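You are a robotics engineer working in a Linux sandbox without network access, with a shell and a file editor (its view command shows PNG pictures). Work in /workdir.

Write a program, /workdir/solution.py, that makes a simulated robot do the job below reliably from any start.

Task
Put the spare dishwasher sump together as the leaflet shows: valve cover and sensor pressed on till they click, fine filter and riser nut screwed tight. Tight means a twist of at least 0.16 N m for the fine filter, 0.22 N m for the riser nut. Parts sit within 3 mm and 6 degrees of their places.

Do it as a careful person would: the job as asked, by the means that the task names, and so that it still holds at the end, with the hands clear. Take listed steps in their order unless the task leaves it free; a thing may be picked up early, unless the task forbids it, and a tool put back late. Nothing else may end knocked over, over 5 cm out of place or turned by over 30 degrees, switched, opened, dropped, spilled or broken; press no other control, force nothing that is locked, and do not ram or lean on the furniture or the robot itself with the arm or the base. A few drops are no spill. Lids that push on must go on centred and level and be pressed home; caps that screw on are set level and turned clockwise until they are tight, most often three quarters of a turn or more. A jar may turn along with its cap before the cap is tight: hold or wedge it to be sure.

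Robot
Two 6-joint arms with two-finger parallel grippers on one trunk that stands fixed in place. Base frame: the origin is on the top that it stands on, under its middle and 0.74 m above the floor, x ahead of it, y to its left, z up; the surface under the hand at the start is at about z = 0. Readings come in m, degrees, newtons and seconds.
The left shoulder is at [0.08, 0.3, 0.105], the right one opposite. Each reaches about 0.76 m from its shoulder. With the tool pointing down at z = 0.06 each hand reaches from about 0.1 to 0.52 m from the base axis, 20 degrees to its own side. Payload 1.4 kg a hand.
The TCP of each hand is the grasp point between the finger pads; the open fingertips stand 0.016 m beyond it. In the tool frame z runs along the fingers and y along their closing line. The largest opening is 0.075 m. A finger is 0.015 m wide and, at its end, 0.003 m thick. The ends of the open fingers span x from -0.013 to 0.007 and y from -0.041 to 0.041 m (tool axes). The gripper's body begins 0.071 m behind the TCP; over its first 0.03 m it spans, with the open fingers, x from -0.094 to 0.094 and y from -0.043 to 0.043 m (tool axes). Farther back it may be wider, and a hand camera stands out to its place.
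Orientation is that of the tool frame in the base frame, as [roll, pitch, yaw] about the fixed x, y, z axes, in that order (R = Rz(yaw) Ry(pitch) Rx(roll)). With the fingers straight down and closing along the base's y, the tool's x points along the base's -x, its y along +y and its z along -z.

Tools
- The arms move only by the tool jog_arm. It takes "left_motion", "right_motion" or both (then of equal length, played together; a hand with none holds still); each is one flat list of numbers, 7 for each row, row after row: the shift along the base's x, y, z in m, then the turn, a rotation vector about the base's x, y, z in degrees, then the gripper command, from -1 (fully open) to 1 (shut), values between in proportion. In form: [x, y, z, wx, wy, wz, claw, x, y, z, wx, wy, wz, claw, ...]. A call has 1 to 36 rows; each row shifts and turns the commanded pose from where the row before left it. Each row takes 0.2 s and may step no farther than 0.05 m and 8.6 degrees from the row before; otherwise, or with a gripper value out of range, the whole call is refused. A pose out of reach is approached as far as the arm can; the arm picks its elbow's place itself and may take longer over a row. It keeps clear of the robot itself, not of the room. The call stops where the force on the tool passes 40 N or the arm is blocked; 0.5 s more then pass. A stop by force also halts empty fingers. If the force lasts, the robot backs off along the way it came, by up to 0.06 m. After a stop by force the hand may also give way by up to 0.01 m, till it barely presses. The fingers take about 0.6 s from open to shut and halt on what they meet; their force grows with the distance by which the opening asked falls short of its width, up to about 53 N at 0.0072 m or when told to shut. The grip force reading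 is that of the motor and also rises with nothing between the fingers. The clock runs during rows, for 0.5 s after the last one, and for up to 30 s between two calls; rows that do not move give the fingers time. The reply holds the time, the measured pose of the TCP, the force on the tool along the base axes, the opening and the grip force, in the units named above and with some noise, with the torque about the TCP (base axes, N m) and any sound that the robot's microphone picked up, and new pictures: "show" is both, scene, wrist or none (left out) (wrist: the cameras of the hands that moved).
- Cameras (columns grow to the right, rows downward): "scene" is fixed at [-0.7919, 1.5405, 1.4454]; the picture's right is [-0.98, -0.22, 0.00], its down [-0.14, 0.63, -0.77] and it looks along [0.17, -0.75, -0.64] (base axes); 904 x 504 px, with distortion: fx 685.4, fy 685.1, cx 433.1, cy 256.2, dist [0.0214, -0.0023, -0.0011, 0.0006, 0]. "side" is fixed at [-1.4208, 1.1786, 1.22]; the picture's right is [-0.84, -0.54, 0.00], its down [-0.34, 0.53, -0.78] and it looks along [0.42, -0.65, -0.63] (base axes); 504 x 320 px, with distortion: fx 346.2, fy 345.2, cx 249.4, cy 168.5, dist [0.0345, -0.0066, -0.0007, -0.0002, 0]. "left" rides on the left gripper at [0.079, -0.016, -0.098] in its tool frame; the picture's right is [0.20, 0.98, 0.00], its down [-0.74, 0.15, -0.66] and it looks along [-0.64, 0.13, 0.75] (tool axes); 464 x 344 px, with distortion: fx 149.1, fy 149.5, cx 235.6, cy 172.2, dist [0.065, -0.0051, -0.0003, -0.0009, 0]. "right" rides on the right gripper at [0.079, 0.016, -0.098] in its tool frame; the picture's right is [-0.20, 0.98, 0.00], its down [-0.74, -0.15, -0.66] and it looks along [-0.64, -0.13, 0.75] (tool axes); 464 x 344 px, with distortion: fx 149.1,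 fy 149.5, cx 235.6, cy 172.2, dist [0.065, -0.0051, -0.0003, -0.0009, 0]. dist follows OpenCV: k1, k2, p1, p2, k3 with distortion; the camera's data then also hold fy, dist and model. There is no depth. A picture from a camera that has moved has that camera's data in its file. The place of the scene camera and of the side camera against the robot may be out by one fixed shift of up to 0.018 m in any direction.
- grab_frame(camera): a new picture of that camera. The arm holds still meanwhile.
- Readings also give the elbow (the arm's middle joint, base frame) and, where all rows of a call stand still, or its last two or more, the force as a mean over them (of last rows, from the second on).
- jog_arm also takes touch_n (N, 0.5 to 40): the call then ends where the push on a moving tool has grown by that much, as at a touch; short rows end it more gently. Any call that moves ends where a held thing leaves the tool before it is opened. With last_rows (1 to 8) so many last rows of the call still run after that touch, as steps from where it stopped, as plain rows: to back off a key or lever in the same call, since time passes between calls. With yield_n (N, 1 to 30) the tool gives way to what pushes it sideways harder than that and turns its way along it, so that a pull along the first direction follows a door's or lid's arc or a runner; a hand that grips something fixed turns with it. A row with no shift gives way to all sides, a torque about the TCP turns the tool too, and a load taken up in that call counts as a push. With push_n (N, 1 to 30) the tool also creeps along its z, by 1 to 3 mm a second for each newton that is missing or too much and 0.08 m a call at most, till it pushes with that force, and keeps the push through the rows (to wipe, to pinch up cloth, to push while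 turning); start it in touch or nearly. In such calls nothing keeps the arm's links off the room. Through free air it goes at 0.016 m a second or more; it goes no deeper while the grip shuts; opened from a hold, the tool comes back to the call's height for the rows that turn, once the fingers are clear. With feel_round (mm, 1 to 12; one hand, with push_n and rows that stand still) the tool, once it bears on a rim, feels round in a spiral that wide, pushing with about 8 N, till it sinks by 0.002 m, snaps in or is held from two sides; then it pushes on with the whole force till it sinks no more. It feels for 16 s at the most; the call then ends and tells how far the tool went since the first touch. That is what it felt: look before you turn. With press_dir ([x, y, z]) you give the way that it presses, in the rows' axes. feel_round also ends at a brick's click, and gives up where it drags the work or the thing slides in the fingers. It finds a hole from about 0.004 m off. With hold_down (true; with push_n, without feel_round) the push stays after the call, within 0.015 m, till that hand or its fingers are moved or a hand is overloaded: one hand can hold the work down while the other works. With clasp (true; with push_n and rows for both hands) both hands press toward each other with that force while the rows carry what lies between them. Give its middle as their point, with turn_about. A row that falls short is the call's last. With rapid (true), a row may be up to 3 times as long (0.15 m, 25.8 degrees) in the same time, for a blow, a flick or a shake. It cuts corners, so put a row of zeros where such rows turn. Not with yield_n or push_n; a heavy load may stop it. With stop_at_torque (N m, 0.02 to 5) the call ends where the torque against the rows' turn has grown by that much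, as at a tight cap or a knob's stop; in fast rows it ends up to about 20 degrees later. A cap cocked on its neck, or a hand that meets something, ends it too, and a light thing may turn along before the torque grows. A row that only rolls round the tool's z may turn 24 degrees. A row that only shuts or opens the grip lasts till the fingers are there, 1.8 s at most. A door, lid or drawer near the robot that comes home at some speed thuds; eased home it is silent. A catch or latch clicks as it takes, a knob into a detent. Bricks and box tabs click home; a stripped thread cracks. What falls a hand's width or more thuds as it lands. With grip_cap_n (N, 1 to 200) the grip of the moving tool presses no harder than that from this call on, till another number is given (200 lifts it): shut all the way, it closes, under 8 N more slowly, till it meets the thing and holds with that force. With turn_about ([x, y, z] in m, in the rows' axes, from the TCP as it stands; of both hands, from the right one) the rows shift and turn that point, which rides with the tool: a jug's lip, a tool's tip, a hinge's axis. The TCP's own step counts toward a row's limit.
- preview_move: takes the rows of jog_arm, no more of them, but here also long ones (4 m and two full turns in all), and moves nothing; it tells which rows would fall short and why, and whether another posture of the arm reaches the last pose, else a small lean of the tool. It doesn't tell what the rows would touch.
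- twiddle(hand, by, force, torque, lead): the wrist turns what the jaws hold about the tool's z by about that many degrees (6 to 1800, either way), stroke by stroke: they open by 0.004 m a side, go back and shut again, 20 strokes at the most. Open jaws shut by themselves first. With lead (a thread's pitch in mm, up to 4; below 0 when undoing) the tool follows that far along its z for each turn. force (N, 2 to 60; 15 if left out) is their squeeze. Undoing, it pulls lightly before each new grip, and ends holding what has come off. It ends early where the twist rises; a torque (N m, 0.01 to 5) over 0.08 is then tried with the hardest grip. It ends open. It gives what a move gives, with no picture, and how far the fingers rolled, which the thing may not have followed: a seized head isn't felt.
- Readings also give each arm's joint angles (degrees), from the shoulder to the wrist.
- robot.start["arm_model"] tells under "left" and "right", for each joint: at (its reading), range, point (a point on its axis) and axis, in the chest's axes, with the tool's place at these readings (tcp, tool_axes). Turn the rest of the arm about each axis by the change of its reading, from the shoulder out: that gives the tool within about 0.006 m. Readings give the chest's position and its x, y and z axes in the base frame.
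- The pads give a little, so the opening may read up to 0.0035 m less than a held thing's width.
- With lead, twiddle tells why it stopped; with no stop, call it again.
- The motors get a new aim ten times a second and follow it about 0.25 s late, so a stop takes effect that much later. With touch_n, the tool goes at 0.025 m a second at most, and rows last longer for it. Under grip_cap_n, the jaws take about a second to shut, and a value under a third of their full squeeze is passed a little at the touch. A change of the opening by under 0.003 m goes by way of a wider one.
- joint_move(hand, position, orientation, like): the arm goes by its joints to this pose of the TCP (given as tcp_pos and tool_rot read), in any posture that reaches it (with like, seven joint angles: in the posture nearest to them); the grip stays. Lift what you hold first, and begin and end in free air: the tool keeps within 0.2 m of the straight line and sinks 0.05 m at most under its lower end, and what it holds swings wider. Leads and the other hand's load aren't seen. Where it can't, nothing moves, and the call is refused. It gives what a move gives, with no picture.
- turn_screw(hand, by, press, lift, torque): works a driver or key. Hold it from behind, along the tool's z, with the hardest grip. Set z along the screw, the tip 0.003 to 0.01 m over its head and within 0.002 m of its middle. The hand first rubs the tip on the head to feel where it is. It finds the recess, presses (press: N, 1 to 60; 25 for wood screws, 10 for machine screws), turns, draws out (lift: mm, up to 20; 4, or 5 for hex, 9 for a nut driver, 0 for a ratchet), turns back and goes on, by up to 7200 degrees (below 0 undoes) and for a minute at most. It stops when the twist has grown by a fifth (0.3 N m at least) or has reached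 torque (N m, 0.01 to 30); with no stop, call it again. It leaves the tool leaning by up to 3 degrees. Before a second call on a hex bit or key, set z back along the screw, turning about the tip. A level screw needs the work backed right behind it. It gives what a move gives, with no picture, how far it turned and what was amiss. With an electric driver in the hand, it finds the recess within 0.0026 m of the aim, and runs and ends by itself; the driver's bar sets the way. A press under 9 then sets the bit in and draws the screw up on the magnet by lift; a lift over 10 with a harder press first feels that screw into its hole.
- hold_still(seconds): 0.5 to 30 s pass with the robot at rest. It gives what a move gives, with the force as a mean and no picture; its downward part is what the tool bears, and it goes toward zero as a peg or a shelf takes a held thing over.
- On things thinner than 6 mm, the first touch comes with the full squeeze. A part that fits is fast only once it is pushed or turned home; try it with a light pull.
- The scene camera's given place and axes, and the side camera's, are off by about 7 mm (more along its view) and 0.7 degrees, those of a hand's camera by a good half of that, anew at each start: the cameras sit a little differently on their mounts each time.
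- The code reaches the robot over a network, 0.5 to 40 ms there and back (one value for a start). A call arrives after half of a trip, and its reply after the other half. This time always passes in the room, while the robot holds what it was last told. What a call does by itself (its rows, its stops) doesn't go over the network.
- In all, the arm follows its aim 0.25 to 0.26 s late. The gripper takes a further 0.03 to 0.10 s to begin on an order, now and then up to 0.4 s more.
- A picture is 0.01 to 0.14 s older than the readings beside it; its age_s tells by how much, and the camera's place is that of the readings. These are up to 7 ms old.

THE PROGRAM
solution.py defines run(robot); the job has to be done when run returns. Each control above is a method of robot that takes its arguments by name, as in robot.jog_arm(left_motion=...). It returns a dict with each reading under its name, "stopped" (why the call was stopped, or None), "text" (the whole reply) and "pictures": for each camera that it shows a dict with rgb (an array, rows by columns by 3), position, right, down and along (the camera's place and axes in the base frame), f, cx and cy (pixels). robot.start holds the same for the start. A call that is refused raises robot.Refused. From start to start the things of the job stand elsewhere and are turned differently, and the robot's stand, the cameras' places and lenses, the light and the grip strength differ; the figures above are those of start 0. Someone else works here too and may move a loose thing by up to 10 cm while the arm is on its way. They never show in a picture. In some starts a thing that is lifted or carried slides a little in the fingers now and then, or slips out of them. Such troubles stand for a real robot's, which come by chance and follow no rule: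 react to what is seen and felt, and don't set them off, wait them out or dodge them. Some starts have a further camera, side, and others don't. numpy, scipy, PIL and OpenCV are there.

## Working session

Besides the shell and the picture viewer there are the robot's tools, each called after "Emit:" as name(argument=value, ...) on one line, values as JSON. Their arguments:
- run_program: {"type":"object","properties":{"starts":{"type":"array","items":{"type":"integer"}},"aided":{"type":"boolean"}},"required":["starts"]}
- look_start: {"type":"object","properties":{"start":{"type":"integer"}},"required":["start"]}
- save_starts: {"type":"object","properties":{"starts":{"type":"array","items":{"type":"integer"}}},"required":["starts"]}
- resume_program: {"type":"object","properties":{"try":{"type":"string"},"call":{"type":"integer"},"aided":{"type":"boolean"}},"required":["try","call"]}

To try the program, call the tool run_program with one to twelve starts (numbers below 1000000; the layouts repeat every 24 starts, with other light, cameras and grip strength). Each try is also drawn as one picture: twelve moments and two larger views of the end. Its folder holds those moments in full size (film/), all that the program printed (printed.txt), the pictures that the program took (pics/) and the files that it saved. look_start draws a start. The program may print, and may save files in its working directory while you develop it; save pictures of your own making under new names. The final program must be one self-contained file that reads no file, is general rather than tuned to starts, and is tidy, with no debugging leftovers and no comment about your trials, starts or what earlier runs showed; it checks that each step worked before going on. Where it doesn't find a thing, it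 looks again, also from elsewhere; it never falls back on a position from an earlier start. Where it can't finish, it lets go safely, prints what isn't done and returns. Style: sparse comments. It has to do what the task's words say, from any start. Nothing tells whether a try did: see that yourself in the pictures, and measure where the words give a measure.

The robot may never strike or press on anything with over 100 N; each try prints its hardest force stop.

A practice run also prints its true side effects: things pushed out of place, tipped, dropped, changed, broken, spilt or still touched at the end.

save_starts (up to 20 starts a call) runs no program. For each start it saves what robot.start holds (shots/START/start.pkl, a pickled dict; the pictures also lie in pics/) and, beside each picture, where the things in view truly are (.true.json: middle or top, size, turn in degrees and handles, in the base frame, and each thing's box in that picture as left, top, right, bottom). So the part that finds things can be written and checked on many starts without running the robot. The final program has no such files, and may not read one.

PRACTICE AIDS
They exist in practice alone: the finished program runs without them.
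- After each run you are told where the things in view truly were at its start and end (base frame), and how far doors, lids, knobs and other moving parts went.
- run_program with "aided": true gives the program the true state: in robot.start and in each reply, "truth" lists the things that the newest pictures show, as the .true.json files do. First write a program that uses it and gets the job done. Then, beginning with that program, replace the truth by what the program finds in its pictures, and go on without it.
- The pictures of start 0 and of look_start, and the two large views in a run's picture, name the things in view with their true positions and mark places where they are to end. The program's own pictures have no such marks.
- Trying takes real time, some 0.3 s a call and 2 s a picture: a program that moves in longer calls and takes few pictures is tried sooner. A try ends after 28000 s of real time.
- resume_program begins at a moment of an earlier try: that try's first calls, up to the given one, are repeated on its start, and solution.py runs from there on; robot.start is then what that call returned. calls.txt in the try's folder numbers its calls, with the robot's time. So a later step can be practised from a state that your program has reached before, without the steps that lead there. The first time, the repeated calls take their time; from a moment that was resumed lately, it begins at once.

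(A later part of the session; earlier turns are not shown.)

```bash
cd /workdir; ls; wc -l src/*
```

```text
__pycache__
build.py
dev.py
ed.py
exp1.py
exp10.py
exp11.py
exp12.py
exp13.py
exp2.py
exp3.py
exp4.py
exp5.py
exp6.py
exp7.py
exp8.py
exp9.py
exp_common.py
exp_ins.py
exp_run.py
explore_base.py
fake.py
fitarm.py
fitarm2.py
geo0.py
geo1.py
geo2.py
geo3.py
geo4.py
grip.pkl
grip0.py
grip1.py
kin0.py
lib.py
mk.sh
mont.py
n.sh
off.py
outline_check.py
pics
pos.pkl
run_sfm.py
runs
sfm.py
shots
sm.sh
solution.py
src
start0
t1.py
t10.py
t11.py
t12.py
t13.py
t14.py
t15.py
t16.py
t17.py
t18.py
t19.py
t2.py
t20.py
t3.py
t4.py
t5.py
t6.py
t7.py
t8.py
t9.py
tab0.py
v
view_crop.py
  112 src/00_base.py
  116 src/10_linkage.py
  170 src/15_shapes.py
   80 src/17_parts.py
   92 src/20_view.py
   91 src/30_calibrate.py
   91 src/35_fit.py
   90 src/36_find.py
  205 src/40_robot.py
  164 src/50_scene.py
  192 src/60_handling.py
  220 src/70_job.py
 1623 total
```

```bash
cd /workdir; cat src/00_base.py src/17_parts.py src/20_view.py
```

```text
"""Assembles the spare dishwasher sump with two arms and their hand cameras."""
from collections import namedtuple
from contextlib import suppress
from copy import copy
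from functools import cached_property, reduce
from itertools import product

import cv2
import numpy as np
from numpy.linalg import inv, norm
from scipy.sparse import csr_matrix
from scipy.spatial.transform import Rotation

UP = np.array([0.0, 0.0, 1.0])
DOWN = np.diag([-1.0, 1.0, -1.0])
BENCH = (-0.04, -0.72), (0.58, 0.72)
SPHERE = np.array([p / norm(p) for p in product((-1, 0, 1), repeat=3) if any(p)])
rad, deg = np.radians, np.degrees


class Trouble(Exception):
    pass


class NoWay(Trouble):
    pass


def rot(v):
    return cv2.Rodrigues(np.array(v, float))[0]


def rotvec(R):
    return Rotation.from_matrix(R.reshape(-1, 3, 3)).as_rotvec().reshape(R.shape[:-1])


def mended(R):
    return Rotation.from_matrix(R).as_matrix()


def frame(p=(0, 0, 0), R=None):
    T = np.eye(4)
    T[:3, 3] = p
    if R is not None:
        T[:3, :3] = R
    return T


def twist(x):
    return frame(x[:3], rot(x[3:]))


def tipped(degrees):
    return rot([0, rad(degrees), 0])


def flat(p, yaw=0.0):
    return frame(p, rot(UP * yaw))


def nudged(T, x):
    """T shifted by x[:3] and turned about its own origin by x[3:], both in the outer axes."""
    return frame(T[:3, 3] + x[:3], rot(x[3:]) @ T[:3, :3])


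def offset(A, B):
    turn = rotvec(B[..., :3, :3] @ A[..., :3, :3].swapaxes(-1, -2))
    return np.concatenate([B[..., :3, 3] - A[..., :3, 3], turn], -1)


def carry(T, P):
    P = np.asarray(P)
    return P @ T[..., :3, :3].swapaxes(-1, -2) + (T[..., None, :3, 3] if P.ndim > 1 else T[..., :3, 3])


def hand_pose(p, yaw=0.0, pitch=0.0, roll=0.0):
    """Fingers down, the camera looking along yaw; pitch swings the fingers the way it looks."""
    return frame(p, rot(UP * yaw) @ rot([0, -pitch, 0]) @ rot([roll, 0, 0]) @ DOWN)


def heading(T):
    return np.arctan2(T[1, 0], T[0, 0])


def hand_yaw(T):
    return np.arctan2(-T[..., 0, 1], T[..., 1, 1])


def wrap(a, period=2 * np.pi):
    return (a + period / 2) % period - period / 2


def unit(v):
    return v / np.maximum(norm(v, axis=-1, keepdims=True), 1e-12)


def cross(a, b):
    return a[..., [1, 2, 0]] * b[..., [2, 0, 1]] - a[..., [2, 0, 1]] * b[..., [1, 2, 0]]


def skew(v):
    return cross(np.eye(3), v[..., None, :])


def blur(image, sigma):
    return cv2.GaussianBlur(image, (0, 0), sigma)


def sample(image, uv, how=cv2.INTER_LINEAR, border=cv2.BORDER_REPLICATE):
    uv = np.asarray(uv, np.float32)
    out = cv2.remap(image, uv.reshape(-1, uv.shape[-2], 2), None, how, borderMode=border)
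    return out.reshape(uv.shape[:-1] + image.shape[2:])
# A paint is a range of hues (degrees), a range of colour depths and, if given, the most light.
PLAIN, RED, GREEN = ((0, 360), (0, 0.25)), ((-25, 15), (0.7, 9)), ((115, 170), (0.45, 9))
TRAYS = [(((58, 105), (0.13, 0.6)), Shape([Solid((-110, 110), (-100, 100), (0, 4)), *fence((110, 100), (106, 96), (0, 14)),
                                          drum(9.5, (0, 12), -70, -63), drum(8, (0, 7), -70, 61)])),
         (((-150, -105), (0.22, 0.75)), Shape([Solid((-110, 110), (-100, 100), (0, 4)), *fence((110, 100), (106, 96), (0, 16)),
                                              Solid((72, 78), (-75, 75), (0, 12)), Solid((-16, -10), (-75, 75), (0, 12)),
                                              drum(15, (0, 12), -75, 0)]))]


UPRIGHT, LYING, INVERTED = 0, 90, 180


class Part:
    """A loose part: its looks, its place in the sump's frame, and how it is held and put in (mm, N, N m)."""

    def __init__(self, name, shape, paint, home, grip, depth, width, entry, rims=(), squeeze=60, rests=(UPRIGHT,),
                 folds=24, turn=0, drop=0, lean=(0, 0), draw=(0, 0), clicks=False, torque=0, leeway=2.8):
        self.name, self.shape, self.paint, self.squeeze, self.rests, self.folds = name, shape, paint, squeeze, rests, folds
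        self.home, self.grip = flat(np.array(home) / 1000, rad(turn)), frame(np.array(grip) / 1000)
        self.depth, self.width, self.entry, self.leeway = np.array([depth, width, entry, leeway]) / 1000
        self.rims, self.drop = np.array(rims) / 1000, frame(UP * drop / 1000, rot(rad([*lean, 0])))
        self.draw, self.clicks, self.torque = np.r_[draw, 0] / 1000, clicks, torque
        self.pose, self.done = None, False

    @property
    def middle(self):
        return carry(self.pose, UP * self.shape.height / 2)

    @property
    def tilt(self):
        return deg(np.arccos(np.clip(self.pose[2, 2], -1, 1)))

    def laid(self, spot, yaw, stance):
        """The pose in which the part, in this stance and then turned, touches the level of this spot."""
        pose = frame(spot, rot(UP * yaw) @ stance)
        return frame(UP * (spot[2] - carry(pose, self.shape.skin)[:, 2].min())) @ pose

    def holds(self, tilts):
        """Poses of the gripping hand in the part's frame, tilted from its axis by these angles."""
        holds = []
        for tilt, yaw in product(rad(tilts), rad([90, -90] if self.folds == 1 else [0])):
            depth = np.interp(abs(tilt), rad([0, 35, 60, 90, 130]), [self.depth, self.depth - 0.003, 0.003, 0.005, 0.0008])
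            holds.append(self.grip @ hand_pose((0, 0, 0), yaw, tilt) @ frame(UP * (depth - TIP)))
        return np.array(holds)

    def spins(self, pose):
        """The poses in which the part looks the same."""
        if self.folds > 2:
            pose = pose @ flat((0, 0, 0), np.arctan2(pose[2, 1], pose[2, 0] + 1e-6))
        return pose @ np.array([flat((0, 0, 0), 2 * np.pi * k / self.folds) for k in range(self.folds)])


def parts():
    red, orange, yellow, green, blue = 0.7 * np.array([(1, -1, 0), (1, 0, -1), (0.3, 0.7, -1), (-1, 1, 0), (-1, 0, 1)])
    seal = Turned([(15.5, 0, 1.4), (16.8, 1.4, 6.3), (15.5, 6.3, 7.7)], red, [circle(11.7, 7, -red)])
    sensor = Turned([(4.6, 0, 7), (8, 7, 17.6), (6.6, 17.6, 19)], green, [circle(3.9, 19, -green)])
    cover = Turned([(14.9, 0, 15), (14, 15, 16)], yellow, [circle(11.5, 0, -BRIGHT)])
    plate = Shape([Solid((-57, 57), (-87, 87), (0, 1.9)), Solid((-37.6, -29.8), (-29, 3.4), (0, 19.5))],
                  [oblong(57, 87, 2, BRIGHT, spacing=8), circle(24.5, 2, -BRIGHT, *WELL), circle(12, 2, -BRIGHT, *RISER),
                   *(oblong(a, 16.2, z, -BRIGHT, -33.7, -12.8, 5) for a, z in ((3.9, 2), (3.4, 19.8)))])
    nut = Turned([(17.6, 0, 1), (18.6, 1, 17), (17.6, 17, 18)], ANY, [circle(11.5, z, -BRIGHT) for z in (0, 18)])
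    mesh = Turned([(24, 0, 50), (29.6, 50, 52.5), (26.7, 52.5, 67.5)], ANY, [circle(20.4, 67.5, -BRIGHT)])
    strainer = Turned([(18.5, 0, 31), (25.2, 31, 33.5)], blue, [oblong(16, 3.5, z, ANY, spacing=3) for z in (33.6, 50)],
                      [Solid((-16, 16), (-3.5, 3.5), (33.5, 49.9))])
    anyhow = UPRIGHT, LYING, INVERTED
    return [Part("riser seal", seal, RED, (*RISER, 52.7), (0, 14, 3.8), 3, 6, 87, squeeze=12,
                 drop=27.3, lean=(20, 0), draw=(0, 3), leeway=8),
            Part("valve ball", Ball([(7.8, 0, 15.6)], orange), ((43, 72), (0.8, 9)), (*SEAT, 40.2), (0, 0, 7.8), 6, 16, 50,
                 squeeze=30, drop=8.5, leeway=4),
            Part("water sensor", sensor, GREEN, (*SOCKET, 41.3), (0, 0, 13), 5, 16, 47.5, [47.5], 40, anyhow, clicks=True),
            Part("valve cover", cover, ((76, 100), (0.6, 9)), (*SEAT, 42.8), (0, 0, 9), 6, 30, 57, [50.2], 40, anyhow,
                 clicks=True),
            Part("sieve plate", plate, PLAIN, (0, 0, 61.6), (-33.7, -12.8, 12), 8, 9, 83, [82.2], folds=1,
                 drop=6.3, lean=(2.5, -2.5), draw=(-2.5, -2.5), leeway=1.5),
            Part("riser nut", nut, (*PLAIN, 4.6), (*RISER, 63.6), (0, 0, 10), 7, 37.4, 81, [81], rests=(UPRIGHT, LYING),
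                 drop=10, torque=0.22),
            Part("fine filter", mesh, PLAIN, (*WELL, 14.3), (0, 0, 61), 7, 53.4, 63.6, [63.6, 39.7], rests=anyhow,
                 drop=3, torque=0.16),
            Part("coarse strainer", strainer, ((-150, -110), (0.75, 9)), (*WELL, 51.3), (0, 0, 43), 8, 7, 82, [82], 40,
                 (UPRIGHT, LYING), folds=2, turn=90)]
def camera_pose(picture):
    return frame(picture["position"], mended(np.transpose([picture[k] for k in ("right", "down", "along")])))


class View:
    """A hand camera's picture, with the pose that it was truly taken from."""

    def __init__(self, arm, arms, reply):
        picture = reply["pictures"][arm.side]
        self.arm, self.q, self.width = arm, arm.angles(reply), reply[arm.side + "_grip_width"]
        self.others = [(other, other.angles(reply)) for other in arms if other is not arm]
        self.colours = np.asarray(picture["rgb"], np.float32)
        self.focus = np.array([picture["f"], picture.get("fy", picture["f"])])
        self.centre = np.array([picture["cx"], picture["cy"]])
        self.dist = np.array(picture.get("dist", np.zeros(5)), float)
        self.slop = np.zeros(6)
        self.update()

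    def update(self):
        self.pose = nudged(self.arm.true(self.q) @ self.arm.mount, self.slop)
        self.hand = self.pose @ inv(self.arm.mount)
        self.eye = self.pose[:3, 3]

    def local(self, P):
        return (P - self.eye) @ self.pose[:3, :3]

    def pixels(self, X):
        k1, k2, p1, p2, _ = self.dist
        x, y = (X[..., i] / np.maximum(X[..., 2], 1e-4) for i in (0, 1))
        r2 = np.minimum(x * x + y * y, 7)
        k = 1 + k1 * r2 + k2 * r2 * r2
        return np.stack([x * k + 2 * p1 * x * y + p2 * (r2 + 2 * x * x),
                         y * k + 2 * p2 * x * y + p1 * (r2 + 2 * y * y)], -1) * self.focus + self.centre

    def project(self, P):
        return self.pixels(self.local(np.asarray(P)))

    def shows(self, P, screens=()):
        """Which of these points neither the robot nor these solids hide."""
        uv = self.project(P)
        seen = sample(self.open, uv[None], cv2.INTER_NEAREST, cv2.BORDER_CONSTANT)[0] if len(P) else np.zeros(0)
        return (seen > 0) & (self.local(P)[:, 2] > 0.02) & ~hidden(screens, P, self.eye, 0.003)

    def pixel_size(self, P):
        """How much of a level surface one pixel covers at these points."""
        X = self.local(P)
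        size = X[..., 2] * norm(X, axis=-1) / np.maximum(self.eye[2] - P[..., 2], 1e-3) / self.focus[0]
        return np.where(X[..., 2] > 0.02, size, np.inf)

    @cached_property
    def open(self):
        """The pixels that the robot itself leaves free."""
        free = np.zeros(self.colours.shape[:2], np.uint8)
        free[3:-3, 3:-3] = 1
        hulls = [finger_cut(a, self.width, way) + finger_cut(b, self.width, way)
                 for a, b in zip(FINGER, FINGER[1:]) for way in (-1, 1)]
        for hull in hulls + [list(product((-0.09, 0.008), (-0.06, 0.06), (-0.063, -0.14)))]:
            uv = np.clip(self.project(carry(self.hand, hull)), -500, 1000)
            cv2.fillConvexPoly(free, cv2.convexHull(uv.round().astype(np.int32)), 0)
        balls = [ball for arm, q in self.others for ball in zip(*arm.body(q, 0.075))]
        for middle, radius in balls + list(zip(*self.arm.body(self.q, self.width)))[:5]:
            uv = self.local(middle + max(radius, 0.008) * SPHERE)
            uv = self.pixels(uv[uv[:, 2] > 0.01])
            if len(uv) > 2:
                cv2.fillConvexPoly(free, cv2.convexHull(np.clip(uv, -500, 1000).astype(np.int32)), 0)
        return cv2.erode(free, np.ones((3, 3), np.uint8))

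    @cached_property
    def light(self):
        return np.log(self.colours.mean(-1) + 8)

    @cached_property
    def tints(self):
        logs = np.log(blur(self.colours, 1.0) + 4)
        return logs[..., 0] - logs[..., 1], logs[..., 1] - logs[..., 2]

    def paint(self, hues, depths, lightest=9):
        """The pixels whose hue (degrees) and depth of colour lie in these ranges."""
        depth, hue = cv2.cartToPolar(*self.tints, angleInDegrees=True)
        return (((hue - hues[0]) % 360 <= hues[1] - hues[0]) & (depth >= depths[0]) & (depth < depths[1])
                & (self.light < lightest)).astype(np.float32)

    @cached_property
    def wood(self):
        a, b = self.tints
        brown = (a > 0.25) & (a < 0.95) & (b > 0.12) & (b < 0.9) & (a < 2.2 * b + 0.1) & (b < 1.35 * a)
        return cv2.erode((brown & (self.light > 3.3)).astype(np.uint8), np.ones((5, 5), np.uint8))


def lattice(low, high, step, z=0.0):
    xs, ys = np.arange(low[0], high[0], step), np.arange(low[1], high[1], step)
    return np.stack(np.broadcast_arrays(xs[:, None], ys[None, :], z), -1)
```

```bash
cd /workdir; cat src/40_robot.py
```

```text
OPEN = 0.075
CRUISE = 0.135
CLUTTER = Solid((-100, 1000), (-1000, 1000), (0, 68))
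DETOURS = np.random.default_rng(0).normal(0, [0.25, 0.3, 0.3, 0.3, 0.15, 0.7], (40, 6)) * np.linspace(0, 1.3, 40)[:, None]


class Arm(Linkage):
    def __init__(self, start, side):
        super().__init__(start, side)
        self.opening, self.held, self.load, self.stance = OPEN, None, None, None
        self.note(start)

    def note(self, reply):
        self.q, self.width = self.angles(reply), reply[self.side + "_grip_width"]
        self.force = np.array(reply[self.side + "_contact_force"])
        self.torque = np.array(reply[self.side + "_wrist_torque"])

    @property
    def pose(self):
        return self.true(self.q)

    def line(self, goal, q=None):
        """Joint angles along the straight way to this pose."""
        q = self.q if q is None else q
        start = self.true(q)
        way = offset(start, goal)
        path = [q]
        for share in np.linspace(0, 1, 2 + int(max(norm(way[:3]) / 0.012, norm(way[3:]) / 0.15)))[1:]:
            q, found = self.reach(nudged(start, share * way), q)
            if not found:
                break
            path.append(q)

    def pace(self, path, speed):
        """How many rows it takes up to each point of the path."""
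        poses = self.chain(path)[0]
        steps = offset(poses[:-1], poses[1:])
        effort = np.maximum(norm(steps[:, :3], axis=1) / (0.2 * speed), norm(steps[:, 3:], axis=1) / rad(7.5))
        return np.r_[0, np.cumsum(effort + 1e-6)]

    def rows(self, path, speed, count=None):
        path = np.vstack([self.q, path])
        pace = self.pace(path, speed)
        count = count or int(pace[-1]) + 1
        steps = np.minimum(1, 0.3 + 0.35 * np.minimum(np.arange(count + 2), np.arange(count + 2)[::-1]))
        steps = steps if count > 2 else np.ones(count)
        at = np.r_[0, np.cumsum(steps)] * pace[-1] / steps.sum()
        return self.steps(np.transpose([np.interp(at, pace, joint) for joint in path.T]))

    def steps(self, path):
        """One row from each of these postures to the next."""
        poses = self.chain(path)[0]
        moves = offset(poses[:-1], poses[1:])
        return np.c_[moves[:, :3], deg(moves[:, 3:]), np.full(len(moves), 1 - 2 * self.opening / OPEN)]

    def still(self, count=1):
        return np.tile([0, 0, 0, 0, 0, 0, 1 - 2 * self.opening / OPEN], (count, 1))


class Rig:
    """The two arms: moves that keep clear of what is known to stand about, and pictures."""

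    def __init__(self, robot):
        self.robot, self.reply, self.heard = robot, robot.start, ""
        self.arms = [Arm(robot.start, side) for side in ("left", "right")]
        self.furniture = [drum(45, (0, 900))] + [Solid((20, 100), (-105, 105), (0, 8)).at(frame(arm.foot * [0, 1, 0]))
                                                 for arm in self.arms]

    def other(self, arm):
        return self.arms[arm is self.arms[0]]

    def jog(self, motions, **options):
        for first in range(0, max(map(len, motions.values())), 36):
            calls = {arm.side + "_motion": rows[first:first + 36].ravel().tolist() for arm, rows in motions.items()}
            self.reply = self.robot.jog_arm(**calls, **options)
            self.heard += self.reply.get("heard") or ""
            for arm in self.arms:
                arm.note(self.reply)
            if self.reply["stopped"] and not options: note('STOP', self.reply["stopped"])
            if self.reply["stopped"]:
                break
        return self.reply["stopped"]

    def follow(self, arm, path, speed=0.2, **options):
        return self.jog({arm: arm.rows(path, speed)}, **options)

    def glide(self, arm, goal, speed=0.06, **options):
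        return self.follow(arm, arm.line(goal), speed, **options)

    def wiggle(self, arm, offsets, **options):
        """Takes the tool through these offsets from where it is, a row each."""
        poses = np.array([arm.pose] + [nudged(arm.pose, x) for x in offsets])
        return self.jog({arm: arm.steps(arm.solve(poses, arm.q)[0])}, **options)

    def settle(self, arm, goal):
        """Edges the tool on until the soft joints have brought it to the goal."""
        for _ in range(4):
            miss = offset(arm.pose, goal)
            if norm(miss[:2]) < 0.0007 and abs(miss[2]) < 0.001 and norm(miss[3:]) < 0.01 or arm.force[2] > 4:
                break
            self.glide(arm, goal)

    def lower(self, arm, goal):
        """Takes the tool down to the goal or onto what it meets; the joints' friction alone does not end it."""
        for _ in range(4):
            height = arm.pose[2, 3]
            if not self.glide(arm, goal, touch_n=7) or height - arm.pose[2, 3] < 0.0008:
                break
        return offset(goal, arm.pose)[2]

    def rise(self, arm, height):
        return self.glide(arm, frame(UP * height) @ arm.pose, 0.08)

    def spread(self, arm, opening):
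        arm.opening = min(opening, OPEN)
        self.jog({arm: arm.still(2)})

    def squeeze(self, arm, force):
        arm.opening = 0.0
        self.jog({arm: arm.still(2)}, grip_cap_n=force)

    def snap(self, *arms):
        self.jog({arm: arm.still() for arm in arms}, show="wrist")
        return [View(arm, self.arms, self.reply) for arm in arms]

    def obstacles(self):
        return self.furniture

    def gaps(self, arm, q, solids, width=None, load=None):
        """How far each bit of the arm stays from these solids, and from the robot's own bases and links."""
        middles, radii = arm.body(q, arm.width if width is None else width, load)
        hand = middles[..., 10:, :]
        bases = [drum(55, (0, 150)).at(frame(a.foot)) for a in self.arms]
        own = norm(hand[..., :15, None, :] - middles[..., None, :5, :], axis=-1).min(-1) - radii[10:25] - 0.04
        return np.concatenate([gap(solids + bases, hand) - radii[10:], own,
                               gap(solids, middles[..., 2:10, :]) - radii[2:10]], -1)

    def room(self, arm, q, solids):
        other = self.other(arm)
        (middles, radii), (balls, sizes) = arm.body(q, arm.width), other.body(other.q, other.width)
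        apart = norm(middles[..., :25, None, :] - balls[:25], axis=-1) - radii[:25, None] - sizes[:25] - 0.01
        return np.minimum(self.gaps(arm, q, solids, load=arm.load).min(-1), apart.min((-1, -2)))

    def route(self, arm, goal):
        """Joint angles from here to the goal: straight if that is free, else up, across and down."""
        straight, solids = np.linspace(arm.q, goal, 12), self.obstacles()
        room = self.room(arm, straight, solids)
        if np.abs(goal - arm.q).max() < 0.12 and room.min() > min(0.01, room[0], room[-1]) - 0.001:
            return straight
        best, enough = (-1, None), np.clip(min(room[0], room[-1]) - 0.002, 0.006, 0.012)
        heights = 0, CRUISE - 0.03, CRUISE, CRUISE + 0.03, CRUISE + 0.07
        for bends, height in [*product([DETOURS[:1]], heights), *product([DETOURS], heights[2:])]:
            up, down = (arm.line(frame(UP * max(0, height - T[2, 3])) @ T, q) for q in (arm.q, goal) for T in [arm.true(q)])
            vias = np.clip((up[-1] + down[-1]) / 2 + bends, *(arm.limits + rad([3, -3])).T)
            across = np.hstack([np.linspace(a, b, 14, axis=1) for a, b in ((up[-1], vias), (vias, down[-1]))])
            room, over = self.room(arm, across, solids).min(1), self.gaps(arm, across, [CLUTTER], load=arm.load).min(-1)
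            merit = np.minimum(room, 0.015) + 0.3 * np.minimum(over, 0.012).mean(1) - 0.003 * norm(bends, axis=1)
            i = np.argmax(merit - 2 * (room < 0.002))
            if room[i] >= 0.002 and merit[i] > best[0]:
                best = merit[i], np.vstack([up, across[i], down[::-1]])
            if min(room[i], over[i].min()) > enough:
                return np.vstack([up, across[i], down[::-1]])
        if best[1] is None:
            raise NoWay(f"the {arm.side} arm finds no free way")
        return best[1]

    def travel(self, arm, goal):
        if self.follow(arm, self.route(arm, goal), 0.2 if arm.load is None else 0.13):
            raise Trouble(f"the {arm.side} arm met something on its way")

    def park(self, arm):
        spots = np.array([hand_pose(arm.foot + [0.17 * np.cos(a), 0.17 * np.sin(a), 0.2], a, 0.4)
                          for a in arm.sign * rad([30, 15, 0, -15, -30])])
        q, found = arm.reach(spots)
        goal = q[np.argmax(np.minimum(self.room(arm, q, self.obstacles()), 0.03) - ~found)]
        if np.abs(goal - arm.q).max() > 0.05:
            self.travel(arm, goal)

    def claim(self, arm, goal):
        """Takes the arm there, after the other has made way."""
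        self.park(self.other(arm))
        self.travel(arm, goal)

    def viewpoints(self, point, arms=None, count=2, height=0.125):
        """Free postures from which the point shows well, from sides as different as can be."""
        options = []
        for arm in arms or self.arms:
            goals = np.array([hand_pose((*point[:2] + ahead * np.array([np.cos(yaw), np.sin(yaw)]), height), yaw)
                              for yaw in rad(np.arange(0, 360, 20)) for ahead in (0.05, 0.0, -0.06, -0.13)])
            q, found = arm.reach(goals)
            found &= self.gaps(arm, q, self.obstacles(), OPEN).min(-1) > 0.016
            for angles, camera in zip(q[found], arm.true(q[found]) @ arm.mount):
                sight = point - camera[:3, 3]
                x, y, z = sight @ camera[:3, :3]
                if z > 0 and abs(x) < z and -0.9 * z < y < -0.15 * z:
                    options.append([norm(sight) + 0.1 * norm(camera[:2, 2]), unit(sight), arm, angles])
        chosen = []
        while options and len(chosen) < count:
            options.sort(key=lambda option: -option[0])
            _, sight, arm, angles = options.pop()
            chosen.append((arm, angles))
            for option in options:
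                option[0] += 0.1 * max(0, 1 - norm(option[1] - sight) / 0.6)
        return chosen
```

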